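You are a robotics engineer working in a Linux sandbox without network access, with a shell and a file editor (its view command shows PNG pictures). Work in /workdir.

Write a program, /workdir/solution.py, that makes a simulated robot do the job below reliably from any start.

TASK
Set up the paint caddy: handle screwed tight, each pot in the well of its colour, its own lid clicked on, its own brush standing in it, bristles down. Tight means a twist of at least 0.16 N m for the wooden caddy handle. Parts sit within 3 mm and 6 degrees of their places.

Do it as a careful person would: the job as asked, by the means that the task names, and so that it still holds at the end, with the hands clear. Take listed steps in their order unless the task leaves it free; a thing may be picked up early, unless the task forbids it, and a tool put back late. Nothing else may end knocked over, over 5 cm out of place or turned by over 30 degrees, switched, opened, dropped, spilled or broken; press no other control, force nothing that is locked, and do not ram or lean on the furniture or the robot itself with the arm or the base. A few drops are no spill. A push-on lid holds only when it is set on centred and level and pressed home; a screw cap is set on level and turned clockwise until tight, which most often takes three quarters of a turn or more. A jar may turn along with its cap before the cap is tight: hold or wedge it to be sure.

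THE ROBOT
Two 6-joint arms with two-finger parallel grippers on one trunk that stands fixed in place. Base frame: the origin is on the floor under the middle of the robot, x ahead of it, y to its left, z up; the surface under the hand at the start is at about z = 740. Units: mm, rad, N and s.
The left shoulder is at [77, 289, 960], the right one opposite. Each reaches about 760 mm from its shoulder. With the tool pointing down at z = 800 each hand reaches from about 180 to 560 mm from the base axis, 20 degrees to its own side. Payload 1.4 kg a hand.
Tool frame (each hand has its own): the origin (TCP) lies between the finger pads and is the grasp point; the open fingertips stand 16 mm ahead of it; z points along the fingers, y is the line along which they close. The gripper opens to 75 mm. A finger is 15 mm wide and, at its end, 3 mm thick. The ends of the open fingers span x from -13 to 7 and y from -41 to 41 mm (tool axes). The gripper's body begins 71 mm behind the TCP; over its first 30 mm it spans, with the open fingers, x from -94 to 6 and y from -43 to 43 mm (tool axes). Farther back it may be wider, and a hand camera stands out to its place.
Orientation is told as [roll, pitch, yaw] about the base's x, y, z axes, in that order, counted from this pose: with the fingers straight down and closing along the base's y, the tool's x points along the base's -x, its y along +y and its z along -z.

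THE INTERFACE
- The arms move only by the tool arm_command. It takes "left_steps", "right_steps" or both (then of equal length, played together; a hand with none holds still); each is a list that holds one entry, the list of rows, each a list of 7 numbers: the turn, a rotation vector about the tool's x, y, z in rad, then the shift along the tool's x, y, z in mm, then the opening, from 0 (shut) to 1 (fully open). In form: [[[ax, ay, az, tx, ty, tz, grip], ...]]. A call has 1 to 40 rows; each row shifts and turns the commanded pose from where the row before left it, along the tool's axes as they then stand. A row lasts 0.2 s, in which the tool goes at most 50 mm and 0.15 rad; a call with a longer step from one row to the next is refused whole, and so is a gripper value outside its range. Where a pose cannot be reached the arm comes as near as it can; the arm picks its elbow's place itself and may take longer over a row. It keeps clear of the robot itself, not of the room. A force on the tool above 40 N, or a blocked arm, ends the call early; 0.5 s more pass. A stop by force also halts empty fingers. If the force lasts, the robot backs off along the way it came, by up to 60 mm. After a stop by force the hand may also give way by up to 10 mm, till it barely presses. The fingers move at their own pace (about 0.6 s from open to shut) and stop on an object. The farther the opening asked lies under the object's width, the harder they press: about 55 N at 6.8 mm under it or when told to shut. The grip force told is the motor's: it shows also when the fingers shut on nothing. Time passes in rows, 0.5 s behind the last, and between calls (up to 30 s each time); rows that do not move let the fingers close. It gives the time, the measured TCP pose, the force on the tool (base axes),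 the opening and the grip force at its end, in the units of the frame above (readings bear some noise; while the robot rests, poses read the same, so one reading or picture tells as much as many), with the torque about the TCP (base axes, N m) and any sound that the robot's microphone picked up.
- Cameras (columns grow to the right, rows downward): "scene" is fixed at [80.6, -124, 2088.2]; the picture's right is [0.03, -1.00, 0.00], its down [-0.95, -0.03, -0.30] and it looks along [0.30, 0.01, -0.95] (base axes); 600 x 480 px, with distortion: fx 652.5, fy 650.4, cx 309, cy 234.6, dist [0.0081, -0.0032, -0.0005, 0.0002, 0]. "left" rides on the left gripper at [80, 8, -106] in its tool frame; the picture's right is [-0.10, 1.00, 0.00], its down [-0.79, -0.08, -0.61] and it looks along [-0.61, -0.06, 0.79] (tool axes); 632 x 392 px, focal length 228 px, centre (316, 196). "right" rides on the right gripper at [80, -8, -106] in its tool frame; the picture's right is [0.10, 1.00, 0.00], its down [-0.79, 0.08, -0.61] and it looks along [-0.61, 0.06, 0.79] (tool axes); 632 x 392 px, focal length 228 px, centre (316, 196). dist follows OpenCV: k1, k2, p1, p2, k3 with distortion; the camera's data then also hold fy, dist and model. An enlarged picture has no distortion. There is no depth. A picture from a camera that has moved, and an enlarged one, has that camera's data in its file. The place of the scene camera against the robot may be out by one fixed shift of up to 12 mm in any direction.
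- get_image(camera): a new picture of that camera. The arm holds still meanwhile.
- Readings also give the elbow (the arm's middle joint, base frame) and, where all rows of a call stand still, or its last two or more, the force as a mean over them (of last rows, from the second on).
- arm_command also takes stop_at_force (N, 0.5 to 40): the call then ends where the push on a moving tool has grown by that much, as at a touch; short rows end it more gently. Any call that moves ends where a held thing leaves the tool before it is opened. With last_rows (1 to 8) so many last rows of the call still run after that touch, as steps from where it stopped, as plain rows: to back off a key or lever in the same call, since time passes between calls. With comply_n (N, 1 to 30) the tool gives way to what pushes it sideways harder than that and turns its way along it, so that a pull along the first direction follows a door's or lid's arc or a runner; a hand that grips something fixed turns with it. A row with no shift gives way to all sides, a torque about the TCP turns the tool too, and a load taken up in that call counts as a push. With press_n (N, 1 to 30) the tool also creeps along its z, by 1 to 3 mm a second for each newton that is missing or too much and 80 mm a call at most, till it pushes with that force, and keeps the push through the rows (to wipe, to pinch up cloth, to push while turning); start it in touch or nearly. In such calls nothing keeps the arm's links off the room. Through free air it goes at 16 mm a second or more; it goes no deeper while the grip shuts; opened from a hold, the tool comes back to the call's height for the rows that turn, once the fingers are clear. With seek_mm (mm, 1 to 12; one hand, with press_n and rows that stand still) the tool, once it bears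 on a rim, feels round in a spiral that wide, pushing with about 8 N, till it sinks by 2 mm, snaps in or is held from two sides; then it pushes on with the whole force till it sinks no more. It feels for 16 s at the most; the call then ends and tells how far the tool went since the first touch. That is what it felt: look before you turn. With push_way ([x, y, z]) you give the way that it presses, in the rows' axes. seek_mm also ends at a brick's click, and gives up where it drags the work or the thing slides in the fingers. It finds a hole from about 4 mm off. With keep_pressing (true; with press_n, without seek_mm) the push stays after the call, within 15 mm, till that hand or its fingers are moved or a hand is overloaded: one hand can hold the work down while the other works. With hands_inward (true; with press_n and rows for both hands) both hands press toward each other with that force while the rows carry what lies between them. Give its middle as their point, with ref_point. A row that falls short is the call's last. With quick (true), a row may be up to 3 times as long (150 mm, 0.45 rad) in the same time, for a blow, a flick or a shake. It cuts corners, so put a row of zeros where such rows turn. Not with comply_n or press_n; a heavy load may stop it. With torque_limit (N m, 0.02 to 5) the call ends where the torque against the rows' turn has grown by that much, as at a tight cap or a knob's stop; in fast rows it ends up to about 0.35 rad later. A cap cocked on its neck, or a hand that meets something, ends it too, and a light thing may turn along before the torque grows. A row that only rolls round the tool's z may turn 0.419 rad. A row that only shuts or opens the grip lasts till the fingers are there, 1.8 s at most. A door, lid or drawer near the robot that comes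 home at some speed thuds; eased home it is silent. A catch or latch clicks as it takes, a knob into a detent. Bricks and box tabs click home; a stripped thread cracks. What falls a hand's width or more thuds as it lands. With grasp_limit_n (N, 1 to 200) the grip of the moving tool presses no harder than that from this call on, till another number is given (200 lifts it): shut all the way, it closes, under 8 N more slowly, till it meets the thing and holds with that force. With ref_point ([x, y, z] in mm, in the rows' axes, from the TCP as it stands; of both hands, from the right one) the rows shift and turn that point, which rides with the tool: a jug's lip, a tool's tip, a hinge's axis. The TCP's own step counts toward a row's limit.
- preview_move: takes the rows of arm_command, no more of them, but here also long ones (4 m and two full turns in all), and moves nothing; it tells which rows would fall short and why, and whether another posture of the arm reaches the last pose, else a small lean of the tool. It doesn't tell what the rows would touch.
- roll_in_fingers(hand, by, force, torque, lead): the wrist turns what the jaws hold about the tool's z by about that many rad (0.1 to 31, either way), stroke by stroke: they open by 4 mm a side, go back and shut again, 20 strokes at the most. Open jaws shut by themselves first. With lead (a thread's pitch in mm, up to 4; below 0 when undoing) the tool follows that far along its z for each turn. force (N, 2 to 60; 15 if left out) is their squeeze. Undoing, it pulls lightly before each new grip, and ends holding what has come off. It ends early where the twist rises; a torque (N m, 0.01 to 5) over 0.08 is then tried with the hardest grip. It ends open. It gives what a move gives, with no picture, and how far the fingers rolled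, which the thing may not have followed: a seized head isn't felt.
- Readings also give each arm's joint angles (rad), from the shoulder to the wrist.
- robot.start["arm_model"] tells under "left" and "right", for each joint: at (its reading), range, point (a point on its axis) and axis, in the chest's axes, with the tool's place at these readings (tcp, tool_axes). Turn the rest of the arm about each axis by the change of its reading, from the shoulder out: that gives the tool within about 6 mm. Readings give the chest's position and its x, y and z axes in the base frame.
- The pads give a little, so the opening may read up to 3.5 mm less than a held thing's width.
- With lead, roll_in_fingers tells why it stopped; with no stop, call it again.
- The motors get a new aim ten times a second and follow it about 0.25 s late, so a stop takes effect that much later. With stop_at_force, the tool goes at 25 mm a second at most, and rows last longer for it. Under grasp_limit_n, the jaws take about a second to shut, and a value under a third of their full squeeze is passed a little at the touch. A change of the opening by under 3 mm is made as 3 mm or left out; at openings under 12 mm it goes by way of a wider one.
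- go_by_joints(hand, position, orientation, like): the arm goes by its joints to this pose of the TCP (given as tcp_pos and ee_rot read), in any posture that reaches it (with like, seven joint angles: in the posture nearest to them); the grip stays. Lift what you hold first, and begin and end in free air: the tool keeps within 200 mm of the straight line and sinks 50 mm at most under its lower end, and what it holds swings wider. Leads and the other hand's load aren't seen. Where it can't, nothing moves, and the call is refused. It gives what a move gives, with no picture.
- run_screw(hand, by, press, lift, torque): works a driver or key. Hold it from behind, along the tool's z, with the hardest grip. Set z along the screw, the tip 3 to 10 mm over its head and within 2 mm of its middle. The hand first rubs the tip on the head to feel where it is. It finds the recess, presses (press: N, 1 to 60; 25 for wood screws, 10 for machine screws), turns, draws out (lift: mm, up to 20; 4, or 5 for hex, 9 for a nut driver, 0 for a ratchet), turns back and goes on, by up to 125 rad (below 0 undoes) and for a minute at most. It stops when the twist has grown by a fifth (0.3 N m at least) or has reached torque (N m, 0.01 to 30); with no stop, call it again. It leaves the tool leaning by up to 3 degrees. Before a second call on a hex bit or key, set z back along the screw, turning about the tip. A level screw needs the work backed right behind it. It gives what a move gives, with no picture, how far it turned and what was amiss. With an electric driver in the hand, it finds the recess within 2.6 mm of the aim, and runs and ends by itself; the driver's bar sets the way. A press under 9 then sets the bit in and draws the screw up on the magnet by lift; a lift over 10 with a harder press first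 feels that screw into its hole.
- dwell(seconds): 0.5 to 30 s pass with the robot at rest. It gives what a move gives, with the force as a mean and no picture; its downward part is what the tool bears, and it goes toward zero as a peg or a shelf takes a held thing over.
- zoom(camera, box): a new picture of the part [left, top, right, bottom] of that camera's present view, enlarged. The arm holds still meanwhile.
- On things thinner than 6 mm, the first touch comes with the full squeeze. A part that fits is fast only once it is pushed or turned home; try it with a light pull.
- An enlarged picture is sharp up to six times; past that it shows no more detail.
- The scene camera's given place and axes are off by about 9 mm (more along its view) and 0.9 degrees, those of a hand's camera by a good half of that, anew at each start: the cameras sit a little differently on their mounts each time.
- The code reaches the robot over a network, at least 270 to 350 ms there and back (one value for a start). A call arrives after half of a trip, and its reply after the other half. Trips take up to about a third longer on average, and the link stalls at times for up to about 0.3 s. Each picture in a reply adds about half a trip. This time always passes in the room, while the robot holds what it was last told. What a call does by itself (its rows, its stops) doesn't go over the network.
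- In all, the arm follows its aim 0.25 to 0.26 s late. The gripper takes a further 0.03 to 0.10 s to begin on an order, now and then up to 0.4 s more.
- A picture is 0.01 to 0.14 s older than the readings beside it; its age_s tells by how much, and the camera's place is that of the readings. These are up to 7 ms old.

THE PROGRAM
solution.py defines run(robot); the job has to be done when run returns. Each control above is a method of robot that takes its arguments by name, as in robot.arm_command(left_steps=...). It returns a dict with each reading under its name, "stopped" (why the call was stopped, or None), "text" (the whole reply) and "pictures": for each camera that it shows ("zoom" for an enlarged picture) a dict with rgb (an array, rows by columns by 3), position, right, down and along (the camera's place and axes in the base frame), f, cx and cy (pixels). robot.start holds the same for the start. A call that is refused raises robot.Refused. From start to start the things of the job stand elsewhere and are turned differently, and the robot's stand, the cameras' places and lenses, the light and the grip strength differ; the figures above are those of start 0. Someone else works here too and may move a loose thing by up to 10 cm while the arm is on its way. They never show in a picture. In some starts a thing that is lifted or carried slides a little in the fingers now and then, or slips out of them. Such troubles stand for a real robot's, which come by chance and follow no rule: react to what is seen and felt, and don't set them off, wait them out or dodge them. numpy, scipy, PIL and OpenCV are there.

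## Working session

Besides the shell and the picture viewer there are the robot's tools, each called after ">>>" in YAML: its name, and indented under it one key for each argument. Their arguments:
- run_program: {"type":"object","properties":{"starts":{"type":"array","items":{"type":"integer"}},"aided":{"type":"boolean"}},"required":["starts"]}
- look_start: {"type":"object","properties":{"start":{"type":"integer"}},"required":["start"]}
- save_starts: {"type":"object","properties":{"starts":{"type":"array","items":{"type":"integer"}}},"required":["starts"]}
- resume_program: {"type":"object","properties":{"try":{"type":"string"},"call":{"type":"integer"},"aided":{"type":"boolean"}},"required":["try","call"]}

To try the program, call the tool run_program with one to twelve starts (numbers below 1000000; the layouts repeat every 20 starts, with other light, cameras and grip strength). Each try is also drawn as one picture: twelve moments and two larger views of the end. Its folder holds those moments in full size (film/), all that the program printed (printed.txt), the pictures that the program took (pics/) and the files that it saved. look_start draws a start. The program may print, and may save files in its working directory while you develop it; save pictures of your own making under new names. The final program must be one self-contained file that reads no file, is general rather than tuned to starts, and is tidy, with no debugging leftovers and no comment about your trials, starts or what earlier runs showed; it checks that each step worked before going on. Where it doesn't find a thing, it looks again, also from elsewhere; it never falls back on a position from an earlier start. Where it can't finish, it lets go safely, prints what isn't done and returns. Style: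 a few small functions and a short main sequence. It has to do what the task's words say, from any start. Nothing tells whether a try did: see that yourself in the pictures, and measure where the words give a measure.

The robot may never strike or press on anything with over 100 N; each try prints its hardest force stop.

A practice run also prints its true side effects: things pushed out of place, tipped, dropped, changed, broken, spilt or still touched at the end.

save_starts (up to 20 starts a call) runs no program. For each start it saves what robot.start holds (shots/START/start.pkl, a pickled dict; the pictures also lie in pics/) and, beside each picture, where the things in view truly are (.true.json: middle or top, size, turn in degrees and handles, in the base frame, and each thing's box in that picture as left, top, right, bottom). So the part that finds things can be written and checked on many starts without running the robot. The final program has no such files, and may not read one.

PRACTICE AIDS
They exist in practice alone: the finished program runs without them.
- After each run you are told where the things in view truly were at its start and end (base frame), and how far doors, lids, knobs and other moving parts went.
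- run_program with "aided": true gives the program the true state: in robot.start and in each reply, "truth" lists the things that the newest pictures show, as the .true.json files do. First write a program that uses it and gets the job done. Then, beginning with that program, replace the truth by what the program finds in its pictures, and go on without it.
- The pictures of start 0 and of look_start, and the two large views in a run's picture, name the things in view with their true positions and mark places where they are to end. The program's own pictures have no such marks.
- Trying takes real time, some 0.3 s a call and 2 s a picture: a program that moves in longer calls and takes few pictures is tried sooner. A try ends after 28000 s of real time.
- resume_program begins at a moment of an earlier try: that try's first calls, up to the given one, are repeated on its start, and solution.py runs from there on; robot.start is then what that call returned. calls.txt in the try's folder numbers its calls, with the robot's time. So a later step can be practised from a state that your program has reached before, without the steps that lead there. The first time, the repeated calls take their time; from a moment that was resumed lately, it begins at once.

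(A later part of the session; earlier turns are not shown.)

```bash
cd /workdir; cat src/p5_survey.py src/p6_moves.py
```

```text
# ---------------------------------------------------------------- finding things

CELL = 4.0
LEVELS = TABLE + np.array([7, 17, 37, 55, 90, 135])
LEAN = {"lid": -0.12}          # a lid on edge leans toward its top


def grid(xs, ys, zs=LEVELS):
    """Points by level, row and column."""
    return np.stack(np.meshgrid(zs, ys, xs, indexing="ij")[::-1], -1, dtype=np.float32)


GRID = grid(np.arange(40, 860, CELL), np.arange(-860, 860, CELL))


def lying(part, middle, yaw, lean=None):
    lean = LEAN.get(part.kind, 0) if lean is None else lean
    R = about(2, yaw) @ about(1, lean - np.pi / 2)
    return pose(R, [*middle[:2], TABLE + part.profile[:, 1].max()]) @ pose(p=-UP * part.length / 2)


def upright(T):
    return T[2, 2] > 0.9


def grounded(thing, T, guess):
    """The pose nearest to T in which the thing rests as it does in the guess."""
    if thing.kind == "block":
        return shifted(levelled(T), UP * (Block.HEIGHT - Caddy.HEIGHT))
    middle = apply(T, UP * thing.length / 2)
    if abs(guess[2, 2]) > 0.9:
        return pose(guess[:3, :3], [*middle[:2], guess[2, 3]])
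    return lying(thing, middle, np.arctan2(-T[1, 2], -T[0, 2]), np.clip(T[2, 2], -0.13, 0.13))


def rests(thing, fallen):
    """The poses in which a thing may rest over the origin of the table."""
    yaws = np.radians(np.arange(0, 360, 12))
    if thing.kind == "block":
        return pose(about(2, yaws / 2), UP * (TABLE + thing.HEIGHT))
    standing = [pose(p=UP * (TABLE + 8 * (thing.kind == "brush")))]
    return standing + [lying(thing, (0, 0), yaw, 0) for yaw in yaws if fallen or thing.kind == "handle"]


def play(thing, T, across):
    """How far a resting thing may be off along and about its own axes."""
    if abs(T[2, 2]) > 0.995:
        return np.array([across, across, 1, 0.01, 0.01, 0.1 * isinstance(thing, Box)])
    level = 1 - abs(T[2, :3])
    return np.r_[1 + across * level, 0.15 - (0.07 if thing.kind == "lid" else 0.12) * level[:2], 0]


def evidence(views, tint, known, points):
    """How much each point of a grid looks like this tint, in the views that show it."""
    total, weight = np.zeros((2, *points.shape[:3]), np.float32)
    for k, level in enumerate(points):
        hulls = [thing.hull() for thing in known if thing.tint == tint or thing.hull()[:, 2].max() > level[0, 0, 2]]
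        for view in views:
            u, squares = view.pixels(level), (level - view.T[:3, 3]) ** 2 @ np.ones(3)
            seen = sample(view.free * ~view.cover(hulls, 1), u) * 400 ** 2 / squares
            total[k] += seen * sample(view.map(tint), u)
            weight[k] += seen
    return total / (weight + 0.2)


def best_views(views, points):
    """The views that show most of these points, and largest."""
    return sorted(views, key=lambda view: -sample(view.free, view.pixels(points)[None]).mean() * view.scale(points[0]))[:5]


def flipped(part, T):
    return T @ pose(about(0, np.pi), UP * (part.length + part.profile[0, 0]))


def right_way_round(part, T, views, others):
    """Whether the dark, hollow end of a pot or lid is where this pose has it. A lid on edge leans away from it."""
    ring, vote = ellipse(0, 0, 1, 1, 24)[0], -3 * T[2, 2] * (part.kind == "lid" and abs(T[2, 2]) < 0.5)
    for view, end in product(views, (-1, 1)):
        points = apply(T, np.vstack([ring * r + UP * part.length * (end > 0) for r in (12, 16, 20)]))
        facing, u = end * T[:3, 2] @ unit(view.T[:3, 3] - points[0]), view.pixels(points)[None]
        if facing > 0.25 and (sample(view.free, u)[0] * unhidden(points, view.T[:3, 3], others)).mean() > 0.8:
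            bright = np.uint8((view.rgb * (view.white.min() / view.white)).max(2))
            body = view.cover([part.hull(T)]) & (view.map(part.tint) > 50) | view.cover([points])
            shade = 255 * np.median(sample(bright, u)) / max(np.percentile(bright[body], 85), 1)
            vote -= HOLLOW[part.kind] * facing * end * (shade - 0.54 - 0.2 * end * T[2, 2])
    print('  round', part.name, round(vote, 2))  # DEV
    return vote >= 0


def resting_fits(thing, views, known, fallen):
    """Fits of a thing at the places on the table where it best fills the evidence of its tint."""
    volume, half = evidence(views, thing.tint, known, GRID) ** 2, 28
    near = grid(*[np.arange(-half, half + 1) * CELL] * 2)
    scores = []
    for T in rests(thing, fallen):
        depth = thing.painted(apply(inv(T), near))
        inside, around = depth < -1, (depth > 4) & (depth < 22)
        stencil = np.float32(inside / inside.sum() - around / around.sum())
        scores.append(sum(cv2.matchTemplate(*pair, cv2.TM_CCORR) for pair in zip(volume, stencil)))
    scores, fits = np.array(scores), []
    for _ in range(5):
        k, j, i = np.unravel_index(np.argmax(scores), scores.shape)
        if scores[k, j, i] < 0.12 or any(fit.good(100, 0.85) for fit in fits):
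            break
        T = shifted(rests(thing, fallen)[k], GRID[0, j + half, i + half] * [1, 1, 0])
        for guess in [T] if upright(T) else [T, flipped(thing, T)]:
            fits.append(Fit(thing, best_views(views, thing.hull(T)), guess, play(thing, guess, 8), 10, known))
            fits[-1].pose = grounded(thing, fits[-1].pose, guess)
            fits[-1].score = scores[k, j, i]  # DEV
        scores[:, max(j - 6, 0):j + 7, max(i - 6, 0):i + 7] = 0
    if not any(f.good(30, 0.8) for f in fits): print('locate', thing.name, [(round(float(f.score), 2), f.count, round(float(f.share), 2)) for f in fits])  # DEV
    return fits


def perched_fits(part, views, known):
    """Fits of a part that may lie on something or lean against it, from the shape of its evidence."""
    points = grid(np.arange(150, 800, 5.0), np.arange(-600, 650, 5.0), TABLE + np.arange(3, 160, 6))
    blobs, _ = label(evidence(views, part.tint, known, points) > 0.55)
    sizes, fits = np.bincount(blobs.ravel())[1:], []
    for blob in [points[blobs == k + 1] for k in np.argsort(-sizes)[:4] if sizes[k] > 15]:
        a, b, c = np.linalg.eigh(np.cov(blob.T))[1].T
        for axis in unit(np.array([UP, a, b, c, a + b, a - b, b + c, b - c, a + c, a - c] if part.kind in HOLLOW else [c, -c])):
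            if any(fit.good(100, 0.9) for fit in fits):
                break
            R = about(2, np.arctan2(axis[1], axis[0])) @ about(1, np.arccos(axis[2]))
            T = pose(R, blob.mean(0) - axis * (part.length + part.profile[0, 0]) / 2)
            near = best_views(views, part.hull(T))
            T = Fit(part, near, T, [15, 15, 15, 0.3, 0.3, 0], 14, known).pose
            fits.append(Fit(part, near, T, [4, 4, 4, 0.1, 0.1, 0], 6, known))
            fits[-1].weight *= 0.8
        print('perched', part.name, len(blob), blob.mean(0), [(f.count, round(float(f.share), 2)) for f in fits[-6:]])  # DEV
    return fits


def park(world, arm):
    if norm(arm.tool[:3, 3] - parking(arm)[:3, 3]) > 20:
        travel(world, arm, parking(arm))


def sweep(world):
    """Views of the whole table, from other places each time."""
    views, rng = [], np.random.default_rng(world.sweeps)
    for arm in sorted(world.arms, key=lambda arm: arm is not world.active):
        park(world, arm)
    for arm in world.arms:
        arm.opening = 75.0
        for T in fan(arm):
            other = pose(about(2, rng.uniform(-0.3, 0.3)) @ T[:3, :3], T[:3, 3] + [0, rng.uniform(-40, 40), 0])
            travel(world, arm, other if world.sweeps and arm.room(other) > 0.05 else T)
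            views.append(look(arm))
        park(world, arm)
    world.sweeps += 1
    return views


def locate_caddy(world, views):
    """Find the caddy at its last place, or else by searching the views."""
    caddy, last = world.caddy, levelled(world.caddy.pose)
    for view in [None, *sorted(views, key=lambda view: abs(view.T[1, 3] - last[1, 3]))]:
        world.set_caddy(levelled(spot_caddy(world, view, True).pose) if view else last)
        fit = Fit(caddy, views, caddy.pose, play(caddy, caddy.pose, 8), 10, world.seated)
        if fit.good(150, 0.62):
            return world.set_caddy(fit.pose)
    world.set_caddy(last)
    raise Trouble("the caddy is not to be seen")


def fit_in_place(world, part, views, others):
    seat = world.caddy.place(part)
    return Fit(part, best_views(views, part.hull(seat)), seat, [2, 2, 4, 0.04, 0.04, 0], 6, others)


def find(world, thing, views, known, thorough):
    """Give a thing the pose that fits best, also a fallen or perched one if thorough. Tells if that is sure."""
    fits = resting_fits(thing, views, known, thorough)
    if thing is not world.block and not any(fit.good(30, 0.8) for fit in fits):
        fits += [fit for fit in [fit_in_place(world, thing, views, known)] if fit.good(40, 0.7)]
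        fits += perched_fits(thing, views, known) if thorough else []
    fit = max((fit for fit in fits if fit.good(30, 0.6)), key=lambda fit: fit.weight * fit.share, default=None)
    thing.pose = fit and fit.pose
    if fit and thing.kind in HOLLOW and not right_way_round(thing, fit.pose, views, known):
        thing.pose = flipped(thing, fit.pose)
    if fit: print('  found', thing.name, apply(thing.pose, UP * getattr(thing, 'length', 0) / 2), round(thing.pose[2, 2], 2), tru(thing), fit.count, round(fit.share, 2), 'thorough' * thorough)  # DEV
    return fit and fit.good(30, 0.8)


def survey(world):
    """Look over the table and find everything."""
    world.surveyed = False
    views = sweep(world)
    pickle.dump([dump(v) for v in views], open('views%03d.pkl' % SPY[0].n, 'wb')); keep(world)  # DEV
    locate_caddy(world, views)
    for part in list(world.seated):
        fit = fit_in_place(world, part, views, [world.caddy, *world.seated])
        print('  seated', part.name, fit.count, round(fit.share, 2), difference(part.pose, fit.pose)[:3], tru(part))  # DEV
        if part.kind == 'brush': g = Fit(part, best_views(views, part.hull()), part.pose, [6, 6, 3, .15, .15, 0], 14, world.seated); print('DIAG survey', part.tint, g.count, round(g.share, 2), np.degrees(difference(part.pose, g.pose)[3:5]), apply(g.pose, UP * 74) - apply(part.pose, UP * 74), tru(part))  # DEV
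        if fit.visible > 40 and fit.share < 0.4:
            world.seated.remove(part)
    unsure = [thing for thing in (world.block, *world.brushes, *world.pots, *world.lids, world.handle)
              if thing not in world.seated]
    for thing in unsure:
        thing.pose = None
    for thorough in (False, False, True, True):
        unsure = [thing for thing in unsure if not find(world, thing, views, world.things(thing), thorough)]
    world.spots += [thing.hull().mean(0)[:2] for thing in world.things()]
    world.spots += list(apply(world.caddy.pose, list(product((-150, -50, 50, 150), (-40, 40), [0])))[:, :2])
    world.surveyed = True


# ---------------------------------------------------------------- planning

GRIPS = {"pot": [(48, 6, 13), (53, 6, 13), (53, 10, 6), (14, 6, 13)],    # height on the part, on the pad; room a side
         "lid": [(14, 6, 9.5), (14, 10, 9.5), (16, 11, 6), (7, 11, 6)],
         "brush": [(122, 6, 12), (132, 6, 12), (128, 11, 6), (120, 13.5, 6)],
         "handle": [(90, 6, 12), (50, 8, 9), (90, 11, 6), (50, 11, 5)]}
SQUEEZE = {"pot": 20, "lid": 30, "brush": 20, "handle": 30}
LIFT = {"pot": 45, "lid": 40, "brush": 60, "handle": 45}

# Heights of a part over its place: hovering, the stops on the way down, the most at which it is in.
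DESCENT = {"handle": (21, [10], 10), "pot": (29, [16, 1], 6), "lid": (15, [4], 5.5), "brush": (89, [60, 30, 0], 12)}

YAWS = np.radians([180, 135, 225, 90, 270, 0, 45, 315])
CRAMPED = 100                  # merit lost by a pose with next to no room, which is used only if there is no other way

Grasp = namedtuple("Grasp", "pose width room cost")             # pose: of the tool in the part's frame
Move = namedtuple("Move", "part arm grasp take leave stop")     # take, leave: tool poses; stop: where on the table


def grasps(part):
    """The ways to hold a part, but for a turn about its axis."""
    found = []
    for rank, (height, depth, room) in enumerate(GRIPS[part.kind]):
        width = 2 * part.radius(height)
        balls = hand_balls("left", width + 5)
        for tilt in np.radians(np.arange(-180, 180, 7.5) if height < part.length / 2 - 1 else np.arange(-135, 136, 7.5)):
            G = tool_pose(UP * height, 0, tilt) @ pose(p=[3, 0, -depth])
            if (part.depth(apply(G, balls[:, :3])) - balls[:, 3]).min() > 0.5:
                found.append(Grasp(G, width, room, 1.5 * rank + 5 * abs(tilt - 0.25)))
    return found


def opening_for(part, at, width, room=4.5):
    """How far the fingers open to pass over a part at this pose and reach a grip of this width."""
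    return min((2 * part.profile[:, 1].max() if abs(at[2, 2]) > 0.5 else width) + 2 * room, 75)


def headroom(world, part, at):
    """The way up that frees a part at this pose."""
    return UP * max(LIFT[part.kind], (DESCENT[part.kind][0] + 12) * (world.caddy.distance(at[:3, 3]) < 0))


def rate(world, arm, part, at, G, opening):
    """Of all turns of the tool pose G about the part at pose `at`, the best and its merit."""
    lift = headroom(world, part, at)
    T = at @ pose(about(2, np.radians(np.arange(0, 360, 6)))) @ G
    room = np.minimum(arm.room(T), arm.room(shifted(T, lift)))
    usable = (room > 0) & ((T @ arm.eye)[:, 2, 3] > TABLE + 20)
    if not usable.any():
        return -np.inf, None
    T, room = T[usable], room[usable]
    gap = np.full(len(T), np.inf)
    for share in (0, 0.4, 1):
        clear = gap > -3
        if clear.any():
            gap[clear] = np.minimum(gap[clear], world.gap(arm, shifted(T[clear], lift * share), opening, [part]))
    merit = np.where(gap > -3, np.minimum(gap, 12) + 25 * np.minimum(room, 0.3), -np.inf)
    merit -= 0.5 * abs(arm.joints(T)[:, 5]) + CRAMPED * ((gap < 1.5) | (room < 0.04))
    sights = np.linspace((T @ arm.eye)[:, :3, 3], T[:, :3, 3], 8, axis=1)[:, 1:-2]
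    merit += 0.4 * np.clip(world.clearance(sights, 8, [part]), -15, 0)
    for end in world.dead_ends:
        merit -= 3 * (norm((T - end)[:, :3, 3], axis=1) < 110) * (norm((T - end)[:, :3, :3], axis=(1, 2)) < 0.7)
    return merit.max(), T[np.argmax(merit)] if merit.max() > -np.inf else None


def choices(world, part, at, end, among=None):
    """The usable holds at one end of a move ("taking" or "leaving"): {(arm, grasp number): (merit, tool pose)}."""
    options, found = grasps(part), {}
    for arm, k in among if among is not None else product(world.arms, range(len(options))):
        opening = opening_for(part, at, options[k].width, options[k].room if end == "taking" else 4.5)
        merit, T = rate(world, arm, part, at, options[k].pose, opening)
        if merit > (-np.inf if world.bold else -CRAMPED / 2):
            found[arm, k] = merit - 0.6 * options[k].cost, T
    return found


def best_move(part, takes, leaves, stop):
    """The best move by a grasp that serves at both ends, or None."""
    both = {key: (takes[key][0], leaves[key][0]) for key in takes if key in leaves}
    if not both:
        return None
    key = max(both, key=lambda key: min(both[key]) + 0.3 * sum(both[key]))
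    return Move(part, key[0], grasps(part)[key[1]], takes[key][1], leaves[key][1], stop)


def overhang(arm, T):
    """How far the fingers reach out from the wrist, which limits how hard they can press down."""
    return norm((T[:3, 3] - frames(arm.side, arm.joints(T))[1][3])[:2])


def last_holds(world, part):
    """The holds with which a part can be put in its place."""
    if part is world.handle:
        runs = {(arm, k): (stroke(world, arm, grasp.pose), grasp.cost)
                for arm, (k, grasp) in product(world.arms, enumerate(grasps(part))) if grasp.width > 30}
        holds = {key: (min(len(run), 20) - 2 * cost, run[0]) for key, (run, cost) in runs.items() if len(run)}
        return dict(sorted(holds.items(), key=lambda item: -item[1][0])[:20 if world.bold else 1])
    holds = choices(world, part, world.caddy.place(part), "leaving")
    if part.kind != "lid" or not holds or world.bold:
        return holds
    spans = {key: overhang(key[0], T) for key, (_, T) in holds.items()}
    return {key: holds[key] for key in holds if spans[key] < max(110, min(spans.values()) + 10)}


def upright_stops(world, part, leaves):
    """The stops from which a pot or lid can go to its place. A fallen one may be let go a little tipped."""
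    for spot in free_spots(world, part) if part.kind != "brush" else []:
        if choices(world, part, pose(p=spot), "taking", leaves):
            yield pose(p=spot)
            for yaw in YAWS if part.kind in HOLLOW and not upright(part.pose) else []:
                yield pose(about(2, yaw) @ about(1, 0.3), spot + UP * 0.3 * part.radius(0))


def next_move(world, part, direct):
    """The next move toward the part's place: straight there, or by a new stop on the table, upright or lying."""
    takes, leaves = choices(world, part, part.pose, "taking"), last_holds(world, part)
    if not takes or not leaves:
        return None
    if direct and (upright(part.pose) or part.kind not in HOLLOW) and best_move(part, takes, leaves, None):
        return best_move(part, takes, leaves, None)

    def new(stop):
        return not any(norm((stop - old)[:3, 3]) < 25 and stop[:3, 2] @ old[:3, 2] > 0.9 for old in part.stops[-4:])

    onward = {} if part.kind in HOLLOW else dict(leaves)
    for stop in islice(filter(new, upright_stops(world, part, leaves)), 18):
        sets = choices(world, part, stop, "leaving")
        if best_move(part, takes, sets, stop):
            return best_move(part, takes, sets, stop)
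        onward.update(sets)
    if upright(part.pose) and part.kind != "brush" or not onward:
        return None
    for stop in filter(new, (lying(part, spot, yaw) for spot, yaw in product(free_spots(world, part), YAWS))):
        move = best_move(part, takes, choices(world, part, stop, "leaving", takes), stop)
        if move and len(choices(world, part, stop, "taking", onward)) > (not world.bold):
            return move
    return None


def stranded(world, part):
    """Whether a part would be hard to take once those before it are in place."""
    with world.supposing({other: world.caddy.place(other) for other in world.parts[:world.parts.index(part)]}):
        return len(choices(world, part, part.pose, "taking")) < 2


def clearing_move(world, part, kinds):
    """A move of something of these kinds that stands in this part's way, or None."""
    fixed = [part] + [thing for lid, pot in zip(world.lids, world.pots) if lid in world.seated for thing in (lid, pot)]
    fixed += [brush for brush in world.brushes if brush in world.seated]
    movable = [other for other in world.things() if other.kind in kinds and other not in fixed]
    ends = np.array([part.pose[:3, 3], world.caddy.place(part)[:3, 3]])
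    movable = sorted(movable, key=lambda other: other.distance(ends).min())[:4]
    for group in [[other] for other in movable] + [movable]:
        with world.supposing({other: None for other in group}):
            helps = next_move(world, part, True)
        for other in group if helps else []:
            move = next_move(world, other, False)
            if move:
                return move
    return None


def plan(world, part, direct):
    """The move to make for this part: its own or a clearing one, with good room if that can be had."""
    if part.pose is None:
        raise Trouble(f"the {part.name} is not to be seen")
    for world.bold, kinds in ((False, HOLLOW), (True, (*HOLLOW, "brush"))):
        move = next_move(world, part, direct) or clearing_move(world, part, kinds)
        if move:
            return move
    raise Trouble(f"there is no way to move the {part.name}")


def travel(world, arm, T):
    """Take the hand and its load to T by the lowest way that is clear."""
    arm.anchor()
    start, end = arm.q + arm.slack, arm.joints(T)

    def raised(T, height):
        inward = unit((arm.shoulder - T[:3, 3]) * [1, 1, 0]) * max(height - 40, 0) * 0.4
        return np.clip(arm.joints(shifted(T, UP * height + inward)), LOW + 0.03, HIGH - 0.03)

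    def tightness(path):
        tools = arm.at(path)
        gap = world.gap(arm, tools, max(arm.opening, arm.width), [arm.load])
        if arm.load:
            points = apply(tools, arm.load.hull(arm.held))
            gap = np.minimum(gap, np.minimum(world.clearance(points, 0, [arm.load]), points[..., 2].min(-1) - TABLE))
        away = [norm(tools[:, :3, 3] - tools[k, :3, 3], axis=1) for k in (0, -1)]
        slope = 0.1 if world.surveyed else 0.6
        need = np.minimum.reduce([gap[0] - 2 + slope * away[0], gap[-1] - 2 + slope * away[1], 18 + 0 * gap])
        return (need - gap).max()

    ways = []
    for first, second in ((0, 0), (40, 40), (0, 80), (80, 0), (80, 80), (140, 60), (60, 140), (140, 140), (200, 200), (270, 270)):
        stops = [start, raised(arm.tool, first), raised(T, second), end]
        path = np.vstack([start] + [np.linspace(a, b, int(abs(b - a).max() / 0.05) + 2)[1:]
                                    for a, b in zip(stops, stops[1:]) if abs(b - a).max() > 0.003])
        ways.append((tightness(path), path))
        if ways[-1][0] <= 0:
            break
    tight, path = min(ways, key=lambda way: way[0])
    if tight > 0: print('tight way', arm.side, round(tight, 1))  # DEV
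    if tight > 15 and world.surveyed:
        raise Trouble("no clear way")
    world.active = arm
    arm.follow(np.vstack([path[1:3], path[4:-3:2], path[-2:]]))


def carrying(tool, held, goal):
    """The tool pose nearest to this one that puts a held part at goal."""
    axis = (tool @ held)[:3, 2]
    turn = unit(np.cross(axis, goal[:3, 2])) * np.arccos(np.clip(axis @ goal[:3, 2], -1, 1))
    T = pose(rot(turn)) @ tool
    return shifted(T, goal[:3, 3] - (T @ held)[:3, 3])


def free_spots(world, part):
    """Places on the table with room around them, those that both arms reach well first."""
    table = cv2.convexHull(np.float32(world.spots)[:, :2].copy())
    places = np.array([(x, y, TABLE + 10) for y, x in product(range(-400, 401, 20), range(290, 560, 20))
                       if cv2.pointPolygonTest(table, (x, y), True) > -25])
    room = np.min([thing.distance(places) for thing in world.things(part)], 0)
    merit = 3 * np.minimum(room, 95) - 0.5 * norm(places[:, :2] - [340, 0.4 * world.caddy.pose[1, 3]], axis=1)
    spots = []
    for k in np.argsort(-merit):
        if room[k] > 45 and all(norm(places[k, :2] - spot[:2]) > 50 for spot in spots):
            spots.append(places[k] - 10 * UP)
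    return spots[:8]


def stroke(world, arm, G):
    """The longest clockwise run of tool poses around the seated handle, 5 degrees apart, for a hold G."""
    T = pose(about(2, np.radians(np.arange(350, -350, -5))), world.caddy.place(world.handle)[:3, 3]) @ G
    free = np.minimum(arm.room(T), arm.room(shifted(T, UP * 45))) > 0.07
    if free.any():
        free[free] = world.gap(arm, T[free], 60, [world.handle]) > 8
    run = max(np.split(np.arange(len(T)), np.flatnonzero(np.diff(free)) + 1), key=lambda run: free[run].sum())
    spare = max(len(run) - 21, 0) // 2
    return T[run[spare:len(run) - spare]] if free[run].sum() > 5 else []
```

```bash
cd /workdir; cat src/p7_steps.py src/p8_main.py; cat dev/aid.py
```

```text
# ---------------------------------------------------------------- handling

TRIALS = [(0, 0)] * 3 + [(1.5, 0), (-1.5, 0), (0, 1.5), (0, -1.5)] * 2 + [(3, 0), (-3, 0)]      # mm off the aim


def around(thing, margin):
    return np.vstack([thing.hull() + margin * way for way in np.r_[np.eye(3), -np.eye(3)]])


def sight(world, arm, part):
    """Measure where a resting part is. Returns the view."""
    view = look(arm, around(part, 14))
    fit = Fit(part, [view], part.pose, play(part, part.pose, 6), 10, world.things())
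    shot(view, 'see %s: %d %.2f' % (part.name, fit.count, fit.share), [fit], [(part, fit.pose)])  # DEV
    print('see', part.name, fit.count, round(fit.share, 2), difference(part.pose, fit.pose)[:3], apply(fit.pose, [0, 0, part.length / 2]), tru(part))  # DEV
    if not fit.good(20, 0.6):
        raise Trouble(f"the {part.name} is not where it was")
    part.pose = fit.pose
    diag('see', world, arm, part, [view], False)  # DEV
    return view


def sight_load(world, arm, view):
    """Measure how the part sits in the fingers: as it was gripped, unless it has slid. Tells if it is there."""
    part, guess, spread = arm.load, view.tool @ arm.gripped, np.array([1.5, 1.5, 1.5, 0.02, 0.02, 0])
    fit = Fit(part, [view], guess, spread, 5, world.things())
    if not fit.good(25, 0.8) or norm(difference(guess, fit.pose)[:5] / spread[:5]) > 3:
        slid = max((Fit(part, [view], guess, wide * spread, 4 * wide, world.things()) for wide in (3, 6)),
                   key=lambda fit: fit.count)
        print('  slid?', fit.count, round(fit.share, 2), difference(guess, fit.pose)[:5] / spread[:5], slid.count, round(slid.share, 2))  # DEV
        if slid.good(1.15 * fit.count + 3, 0.65):
            fit, arm.gripped = slid, inv(view.tool) @ slid.pose
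    d = difference(guess, fit.pose)  # DEV
    shot(view, 'held %s: %d %.2f' % (part.name, fit.count, fit.share), [fit], [(part, fit.pose)])  # DEV
    print('held', part.name, fit.count, round(fit.share, 2), d[:3], np.degrees(d[3:5]), apply(fit.pose, [0, 0, part.length / 2]), round(np.degrees(np.arccos(fit.pose[2, 2])), 1), tru(part))  # DEV
    if fit.good(15, 0.45):
        part.pose, arm.held = fit.pose, inv(view.tool) @ fit.pose
    return fit.good(15, 0.45) or fit.visible < 20


def sight_caddy_again(world, views):
    caddy = world.caddy
    fit = Fit(caddy, views, levelled(caddy.pose), [4, 4, 1, 0.004, 0.004, 0.03], 8, world.things())
    shot(views[0], 'caddy: %d %.2f' % (fit.count, fit.share), [fit], [(caddy, fit.pose)])  # DEV
    print('caddy', fit.count, round(fit.share, 2), difference(caddy.pose, fit.pose)[:3], fit.pose[:3, 3], ypr(fit.pose), tru(caddy))  # DEV
    if fit.good(40, 0.5):
        world.set_caddy(fit.pose)
    elif fit.visible > 60:
        raise Trouble("the caddy is not where it was")


def measure(world, arm):
    """Look at the load and at its place together. Returns the place."""
    part = arm.load
    seat = world.caddy.place(part)
    entry = apply(seat, ellipse(0, 0, 36, 36, 8)[0] + UP * (DESCENT[part.kind][0] - 22))
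    views = [look(arm), look(arm, np.vstack([around(part, 8), entry]))]
    if not sight_load(world, arm, views[1]):
        raise Trouble(f"the {part.name} is not seen in the fingers")
    sight_caddy_again(world, views)
    diag('hover', world, arm, part, views)  # DEV
    seat = world.caddy.place(part)
    if part.kind == "lid":
        pot = world.pots[COLOURS.index(part.tint)]
        fit = Fit(pot, views[1:], pot.pose, [1, 1, 0.5, 0.01, 0.01, 0], 4, world.things())
        shot(views[1], 'pot: %d %.2f' % (fit.count, fit.share), [fit], [(pot, fit.pose)])  # DEV
        print('pot', fit.count, round(fit.share, 2), apply(fit.pose, UP * 62) - apply(pot.pose, UP * 62))  # DEV
        if fit.good(20, 0.6):
            seat = shifted(seat, (apply(fit.pose, UP * pot.length) - apply(pot.pose, UP * pot.length)) * [1, 1, 0])
    return seat


def grasp(world, move):
    """Look at a part from close by and grip it. Returns the tool's pose."""
    part, arm, lift = move.part, move.arm, UP * LIFT[move.part.kind]
    grip = inv(part.pose) @ move.take
    for other in world.arms:
        if other is not arm:
            park(world, other)
    arm.opening = wide = opening_for(part, part.pose, move.grasp.width, move.grasp.room)
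    travel(world, arm, shifted(move.take, lift))
    sight(world, arm, part)
    arm.line(shifted(part.pose @ grip, 0.75 * lift), 5)
    sight(world, arm, part)
    T = part.pose @ grip
    if arm.room(T) < -0.04 or world.gap(arm, shifted(T, UP * (move.take - T)[2, 3]), arm.opening, [part]) < -5:
        raise Trouble(f"no room to take the {part.name}")
    arm.line(shifted(T, UP * 12), 6)
    arm.line(T, 3)
    print('at', arm.tool[:3, 3] - T[:3, 3], arm.force)  # DEV
    if norm(arm.tool[:3, 3] - T[:3, 3]) > 3:
        arm.line(T, 3)
        print('at', arm.tool[:3, 3] - T[:3, 3], arm.force)  # DEV
    if norm(arm.tool[:3, 3] - T[:3, 3]) > 6:
        raise Trouble(f"the fingers did not get around the {part.name}")
    held = inv(arm.tool) @ part.pose
    arm.grip(0, grasp_limit_n=SQUEEZE[part.kind])
    print('width', arm.width)  # DEV
    if not -5 < arm.width - move.grasp.width < 3:
        arm.grip(wide)
        raise Trouble(f"the fingers missed the {part.name}")
    arm.held = arm.gripped = shifted(held, [0, (inv(T) @ part.pose - held)[1, 3], 0])
    return T


def take(world, move):
    """Grip a part, lift it and see how it is held."""
    part, arm, T = move.part, move.arm, grasp(world, move)
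    arm.load, part.home = part, part.pose
    arm.line(shifted(T, headroom(world, part, part.pose)), 8)
    sight_load(world, arm, look(arm, around(part, 12)))
    if part.kind == 'brush': print('DIAG lift', tv(arm, part.pose), tv(arm, arm.tool @ arm.gripped), tru(part))  # DEV


def let_go(world, arm):
    """Open the fingers, rise, and make sure that the part stays."""
    part = arm.load
    arm.press(arm.tool, 0)
    arm.load = None
    arm.grip(opening_for(part, part.pose, arm.width, 5.5))
    arm.line(shifted(arm.tool, UP * LIFT[part.kind]), 6)


def set_down(world, arm, stop, T):
    part = arm.load
    travel(world, arm, shifted(T, UP * LIFT[part.kind]))
    sight_load(world, arm, look(arm, around(part, 12)))
    T = carrying(arm.tool, arm.held, stop)
    arm.line(shifted(T, UP * 8), 5)
    arm.line(shifted(T, -UP), 2)
    arm.press(T, 2)
    print('set', arm.tool[:3, 3] - T[:3, 3], arm.force)  # DEV
    let_go(world, arm)
    standing = part.kind in HOLLOW and upright(stop)
    rest = pose(p=UP * TABLE) if standing else stop
    part.pose = grounded(part, part.pose, rest)
    view = sight(world, arm, part)
    part.pose = grounded(part, part.pose, rest)
    if standing and not upright(part.home) and not right_way_round(part, part.pose, [view], []):
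        part.pose = flipped(part, part.pose)


def aim_at(world, arm):
    """The tool's pose with its load in place, measured from where it is."""
    T = carrying(arm.tool, arm.held, measure(world, arm))
    if arm.room(T) < -0.04 or world.gap(arm, T, arm.width + 6, [arm.load]) < -4:
        raise Trouble(f"the {arm.load.name} sits askew in the fingers")
    return T


def lower(arm, T, above, stops):
    """Lower the tool toward T by stages, no farther than it follows. Returns its height over T."""
    for start, stop in zip([above] + stops, stops):
        arm.follow(arm.joints(between(shifted(T, UP * start), shifted(T, UP * stop), 3)))
        print('down', stop, arm.tool[:3, 3] - T[:3, 3], arm.force)  # DEV
        if arm.tool[2, 3] - T[2, 3] > stop + 5:
            break
    arm.press(T, 3)
    print('press', arm.tool[:3, 3] - T[:3, 3], arm.force)  # DEV
    return arm.tool[2, 3] - T[2, 3]


def click(arm, T):
    """Press the lid home, ever harder. Tells if it was heard to snap."""
    arm.grip(0, grasp_limit_n=200)
    with suppress(Trouble):
        for push in (10, 16, 20, 24, 28):
            if "snap" not in arm.heard:
                arm.press(T, push)
                print('click', push, arm.tool[:3, 3] - T[:3, 3], arm.force, arm.heard)  # DEV
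    return "snap" in arm.heard


def insert(world, arm, T):
    """Lower the load into its place, trying anew where it lands on a rim."""
    part, strays, arm.heard = arm.load, [], ""
    above, stops, most = DESCENT[part.kind]
    travel(world, arm, shifted(T, UP * (above + 14)))
    T = aim_at(world, arm)
    ahead = unit((T[:3, 3] - (T @ arm.eye)[:3, 3]) * [1, 1, 0])
    for along, aside in TRIALS:
        offset = along * ahead + aside * np.cross(UP, ahead) - np.sum(strays, 0) / (len(strays) + 1)
        top, hover = (shifted(T, offset + UP * height) for height in (above + 9, above))
        if arm.drift >= 1000:
            arm.line(top, 5)
            arm.anchor()
        arm.follow(arm.joints(np.concatenate([between(arm.tool, top, 5), between(top, hover, 3)])))
        strays.append((arm.tool - hover)[:3, 3] * [1, 1, 0])
        print('   stray', strays[-1], offset)  # DEV
        T = aim_at(world, arm)
        offset = along * ahead + aside * np.cross(UP, ahead) - np.sum(strays, 0) / (len(strays) + 1)
        if lower(arm, shifted(T, offset), above, stops) < most and (part.kind != "lid" or click(arm, shifted(T, offset))):
            return T
    raise Trouble(f"the {part.name} does not go in")


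def turn_once(arm, arc, running):
    """One stroke, in a grip light enough to slip. While the twist is up, it goes on in small firm nudges.

    running collects the twists of free turning. Tells if the handle got tight.
    """
    done, firm = 0, False
    twists = []  # DEV
    while done < len(arc) - 1:
        piece = arc[done + 1:done + 2] if firm else arc[done + 1:done + 7]
        arm.follow(arm.joints(piece[::-2][::-1]), 9 if firm else 5)
        done, rise = done + len(piece), arm.twist - np.median(running)
        twists.append(arm.twist * (-1 if firm else 1))  # DEV
        if firm and rise > 0.28:
            print('nudge', np.round(np.array(twists) * 100), arm.twist)  # DEV
            return True
        if firm != (rise > 0.12):
            firm = not firm
            arm.grip(0, grasp_limit_n=40 if firm else 20)
        running += [arm.twist] * (not firm)
    print('stroke', np.round(np.array(twists) * 100), arm.tool[:3, 3] - arc[-1][:3, 3], arm.force, arm.width)  # DEV
    return False


def screw(world, arm, T, steps):
    """Turn the handle clockwise from T, stroke by stroke, until it is tight."""
    handle, held, running = world.handle, arm.held, [0.08]
    arm.load = None
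    for count in range(int(450 / steps) + 2):
        seat = world.caddy.place(handle)
        T, axis = carrying(T, held, shifted(seat, UP * 3)), pose(p=seat[:3, 3])
        arc = axis @ pose(about(2, np.radians(-2.5 * np.arange(2 * steps - 3)))) @ inv(axis) @ T
        if count:
            arm.settle(T)
        arm.grip(0, grasp_limit_n=20)
        if not 30 < arm.width < 39:
            raise Trouble("the fingers missed the handle")
        if turn_once(arm, arc, running):
            draw_near(world, arm)
            arm.load = handle
            return
        arm.press(arc[-1], 0)
        arm.grip(56)
        arm.follow(arm.joints(np.concatenate([arc[::-4], [T]])))
        handle.pose = shifted(seat, UP * 2)
        sight_caddy_again(world, [look(arm)])
        print('   ', tru(handle))  # DEV
    raise Trouble("the handle does not get tight")


def draw_near(world, arm):
    """Pull a far caddy a little nearer by its tight handle, so that its lids can be reached and pressed."""
    caddy, T = world.caddy, arm.tool
    way = max((min(((hand.shoulder - caddy.place(pot)[:3, 3]) * [1, 1, 0] for hand in world.arms), key=norm)
               for pot in world.pots), key=norm)
    others = np.vstack([thing.hull() for thing in world.things() if thing not in (caddy, world.handle)])
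    for pull in np.outer((40, 30, 20), unit(way)) if norm(way) > 605 else []:
        goal = shifted(T, pull)
        if (caddy.distance(others - pull).min() > 3 and arm.room(goal) > 0.04
                and world.gap(arm, goal, 60, [caddy, world.handle]) > 3):
            arm.press(T, 0)
            arm.line(shifted(goal, UP * 3), 2)
            print('drawn', pull, (arm.tool - T)[:3, 3], arm.force)  # DEV
            world.set_caddy(shifted(caddy.pose, (arm.tool - T)[:3, 3] * [1, 1, 0]))
            return


def check(world, arm, part):
    """Make sure by sight that a part sits in its place."""
    part.pose = world.caddy.place(part)
    views = [look(arm), look(arm, around(part, 14))]
    sight_caddy_again(world, views)
    seat = world.caddy.place(part)
    fit = Fit(part, views[1:], seat, [2, 2, 3, 0.04, 0.04, 0], 6, world.things())
    shot(views[1], 'check %s: %d %.2f' % (part.name, fit.count, fit.share), [fit], [(part, fit.pose)])  # DEV
    d = difference(seat, fit.pose); print('CHECK', part.name, fit.count, round(fit.share, 2), d[:3], np.degrees(d[3:5]), tru(part))  # DEV
    diag('check', world, arm, part, views)  # DEV
    if not fit.good(15, 0.5):
        raise Trouble(f"the {part.name} is not in its place")


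def deliver(world, arm):
    """Put the load in its place and make it fast."""
    part = arm.load
    if part is world.handle:
        run = stroke(world, arm, inv(arm.held))
        T = run[0] if len(run) else None
    else:
        _, T = rate(world, arm, part, world.caddy.place(part), inv(arm.held), arm.width + 9)
    if T is None:
        raise Trouble(f"no room to place the {part.name}")
    T = insert(world, arm, T)
    if part is world.handle:
        screw(world, arm, T, len(run))
    leave(world, arm)


def leave(world, arm):
    part = arm.load
    world.seated.append(part)
    let_go(world, arm)
    check(world, arm, part)


def screw_on(world):
    """Tighten a handle that already stands on its thread."""
    holds = last_holds(world, world.handle)
    if not holds:
        raise Trouble("there is no room to turn the handle")
    arm, k = next(iter(holds))
    hold = grasps(world.handle)[k]
    run = stroke(world, arm, hold.pose)
    screw(world, arm, grasp(world, Move(world.handle, arm, hold, run[0], None, None)), len(run))
    leave(world, arm)


def carry_out(world, move):
    keep(world)  # DEV
    print('=====', move.part.name, move.arm.side, 'tilt', np.degrees(np.arccos(-move.take[2, 2])).round(), 'stop', move.stop if move.stop is None else move.stop[:3, 3], 'BOLD' * world.bold)  # DEV
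    if move.part in world.seated:
        world.seated.remove(move.part)
    take(world, move)
    if move.stop is None:
        deliver(world, move.arm)
    else:
        move.part.stops.append(move.stop)
        set_down(world, move.arm, move.stop, move.leave)


def put_down(world, arm):
    """Free the hand by setting its load down as it is held: where it came from, upright, lying or at least low."""
    part, options = arm.load, []
    stops = [(part.home, 40)] * bool(world.caddy.distance(part.home[:3, 3]) > 10)
    for spot in free_spots(world, part):
        stops += [(pose(p=spot), 40)] * (part.kind != "brush")
        stops += [(lying(part, spot, yaw), 20) for yaw in YAWS]
        stops += [(shifted(part.pose, spot - part.hull()[np.argmin(part.hull()[:, 2])]), 0)]
    for stop, bonus in stops:
        merit, T = rate(world, arm, part, stop, inv(arm.held), opening_for(part, stop, arm.width))
        options.append((merit + bonus, stop, T))
    merit, stop, T = max(options, key=lambda option: option[0])
    if T is None:
        raise Trouble(f"there is nowhere to put the {part.name} down")
    set_down(world, arm, stop, T)


def back_off(world):
    """After a setback, get the hand that was at work empty and clear."""
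    arm = world.active
    if arm.load:
        arm.line(shifted(arm.tool, UP * (20 + 60 * (arm.load.kind == "brush"))), 5)
        put_down(world, arm)
    elif arm.tool[2, 3] < 940:
        arm.grip(max(arm.opening, arm.width + 11))
        arm.line(shifted(arm.tool, UP * 45), 6)


# ---------------------------------------------------------------- the job

def bring_forward(world):
    """Set down in the open the pots and lids that would get hemmed in."""
    world.bold = False
    for part in world.todo()[1:]:
        if part.kind in HOLLOW and part.pose is not None and stranded(world, part):
            move = next_move(world, part, False)
            if move:
                carry_out(world, move)


def assemble(world):
    """Put every part in its place, in order. A later part that lies on the caddy is taken off first."""
    handle, blocked = world.handle, None
    if handle not in world.seated and world.caddy.bears(handle) and upright(handle.pose):
        if norm((handle.pose - world.caddy.place(handle))[:3, 3]) < 12:
            screw_on(world)
    for _ in range(30):
        todo = world.todo()
        if todo:
            part = blocked or next(filter(world.caddy.bears, todo[1:]), todo[0])
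            move = plan(world, part, part is todo[0])
            carry_out(world, move)
            blocked = None if move.part is part else part


def work(world):
    """Look, assemble and look again, until a look finds everything in place or nothing is gained."""
    best, fruitless = 0, 0
    while fruitless < 10:
        try:
            back_off(world)
            survey(world)
            if not world.todo():
                return
            bring_forward(world)
            assemble(world)
        except (Trouble, world.active.robot.Refused) as trouble:
            print("Setback:", trouble)
            world.dead_ends.append(world.active.tool)
            _print("Setback:", str(trouble)[:70]); keep(world)  # DEV
        fruitless = 0 if len(world.seated) > best else fruitless + 1
        best = max(best, len(world.seated))


def run(robot):
    robot = Spy(robot)  # DEV
    world = World(make_arms(robot))
    try:
        calibrate(world)
        work(world)
        back_off(world)
        park(world, world.active)
    except (Trouble, robot.Refused) as trouble:
        print("Giving up:", trouble)
    todo = [part.name for part in world.todo()]
    print("Not done: " + ", ".join(todo) if todo else "The caddy is set up.")
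    _print("Not done:", todo)  # DEV

def true_name(p):
    if p.kind in ('caddy','block'): return {'caddy':'paint caddy','block':'brush block'}[p.kind]
    return {'handle':'wooden caddy handle','pot':p.tint+' paint pot','lid':p.tint+' funnel lid','brush':p.tint+' chubby brush'}[p.kind]
def from_truth(world,tr,only=None):
    t=tr['paint caddy'];world.caddy.pose=pose(about(2,np.radians(t['yaw'])),[*t['centre'][:2],772])
    if only: return
    t=tr['brush block'];world.block.pose=pose(about(2,np.radians(t['yaw'])),[*t['centre'][:2],788])
    for p in world.parts:
        t=tr[true_name(p)]
        R=about(2,np.radians(t['yaw']))@about(1,-np.radians(t['tilt'])) if t['tilt']>45 else np.eye(3)
        p.pose=pose(R,t['centre'])@pose(p=[0,0,-p.length/2])
    world.spots=[p.pose[:3,3] for p in world.parts]+list(apply(world.caddy.pose,[[x,y,0] for x in(-150,-50,50,150) for y in(-40,40)]))+[apply(world.handle.pose,[0,0,100])]
    world.surveyed=True


import pickle, time
np.set_printoptions(precision=1,suppress=True,linewidth=200)
class Spy:
    def __init__(s,robot):
        SPY.append(s)
        s.r=robot;s.start=robot.start;s.Refused=robot.Refused;s.f=open('replies.txt','w');s.n=0;s.tr={t['name']:t for t in robot.start.get('truth',[])};s.last=robot.start
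    def __getattr__(s,k):
        def call(**kw):
            r=getattr(s.r,k)(**kw);s.n+=1;s.last=r
            s.f.write('#%d %s %s\n%s\n'%(s.n,k,{a:(len(b[0]) if 'steps' in a else b) for a,b in kw.items()},r['text']));s.f.flush()
            for t in r.get('truth') or []: s.tr[t['name']]=t
            if r['stopped']: print('   STOPPED',r['stopped'])
            for l in r['text'].split('\n'):
                if l.startswith('heard') or 'reach' in l or 'short' in l: print('   !',l[:200])
            return r
        return call
SPY=[];SHOTS=[0]
_print=print
def print(*a):
    with open('log.txt','a') as f: _print('#%d'%(SPY[0].n if SPY else 0),*a,file=f)
if 'truth' in globals(): print=_print
def shot(view,tag,fits=(),things=()):
    im=cv2.resize(np.clip(view.rgb/view.white*215,0,255).astype(np.uint8),None,fx=1.5,fy=1.5,interpolation=cv2.INTER_CUBIC)[:,:,::-1].copy()
    cv2.drawContours(im,cv2.findContours(np.uint8(cv2.resize(view.free,im.shape[1::-1])<128),1,2)[0],-1,(255,0,0),1)
    P=lambda u:tuple(np.int32((u+.5)*1.5*8-4))
    for thing,T in things:
        _,p,_,_=thing.outline(apply(inv(T),view.T[:3,3]))
        for u in view.pixels(apply(T,p)): cv2.circle(im,P(u),10,(255,0,255),-1,cv2.LINE_AA,3)
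    for f in fits:
        for v,p,u,a,w in f.seen:
            if v is view:
                for x in u: cv2.circle(im,P(x),7,(255,255,0),-1,cv2.LINE_AA,3)
    cv2.putText(im,tag,(5,22),0,.7,(0,255,255),2)
    if 'truth' in globals(): return im
    cv2.imwrite('d%03d_%s.jpg'%(SPY[0].n,tag.split(':')[0].replace(' ','_')),im)
def tru(p):
    t=SPY[0].tr.get(true_name(p))
    return t and (t['centre'],t['yaw'],t['tilt'])
VIEWS=[]
def dump(v): return dict(rgb=v.rgb,T=v.T,f=v.f,c=v.centre,white=v.white,tool=v.tool,free=v.free>0)
def ypr(T): return round(np.degrees(np.arctan2(T[1,0],T[0,0])),1)
def keep(world):
    pickle.dump(dict(poses={t.name:t.pose for t in [world.caddy,world.block,*world.parts]},spots=world.spots,seated=[p.name for p in world.seated],
        arms=[{k:getattr(a,k) for k in ('errors','mount','q','slack','held','width','opening','white','doubt','commanded','aim','way','drift','push')}|dict(load=a.load and a.load.name) for a in world.arms],surveyed=world.surveyed),open('w%03d.pkl'%SPY[0].n,'wb'))
def restore(world,d):
    if isinstance(d,str): d=pickle.load(open(d,'rb'))
    by={t.name:t for t in [world.caddy,world.block,*world.parts]}
    for k,T in d['poses'].items(): by[k].pose=T
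    world.spots=d['spots'];world.seated=[by[k] for k in d['seated']];world.surveyed=d['surveyed']
    for a,e in zip(world.arms,d['arms']):
        for k,v in e.items():
            if k=='load': a.load=v and by[v]
            elif k!='q' or 'truth' in globals(): setattr(a,k,v)

def resumed(robot):
    spy=Spy(robot);st=dict(robot.start);st['pictures']={s:spy.get_image(camera=s)['pictures'][s] for s in SIDES};spy.start=st;return spy
class Assembly:
    def __init__(s,world): s.w=world
    def outline(s,eye):
        c=s.w.caddy;S=np.array([0,c.ROW,0.]);t,p,a,n=s.w.handle.outline(eye-S)
        return [np.concatenate(x) for x in zip(c.outline(eye),(t,p+S,a,n))]
def tv(arm,T):
    ahead=unit((arm.tool[:3,3]-(arm.tool@arm.eye)[:3,3])*[1,1,0]);z=T[:3,2]
    return '(%.1f,%.1f)'%(np.degrees(z@ahead),np.degrees(z@np.cross(UP,ahead)))
def diag(tag,world,arm,part,views,asm=True):
    if part.kind!='brush': return
    f=Fit(part,views[-1:],part.pose,[4,4,3,.1,.1,0],5,world.things());sd=np.degrees(np.sqrt(np.diag(f.covariance)[3:5]))
    o=['DIAG',tag,part.tint,arm.side,'est',tv(arm,part.pose),'free',tv(arm,f.pose),'sd%.1f'%sd.max()]
    if asm:
        for th,ot in ((world.caddy,world.things()),(Assembly(world),[t for t in world.things(world.caddy)])):
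            g=Fit(th,views,levelled(world.caddy.pose),[4,4,4,.05,.05,.03],6,ot);o+=[tv(arm,g.pose),'sd%.1f'%np.degrees(np.sqrt(np.diag(g.covariance)[3:5])).max()]
    ahead=unit((arm.tool[:3,3]-(arm.tool@arm.eye)[:3,3])*[1,1,0])
    print(*o,'dir %.0f'%np.degrees(np.arctan2(ahead[1],ahead[0])),'true',(tru(part) or [0,0,-1])[2])
```

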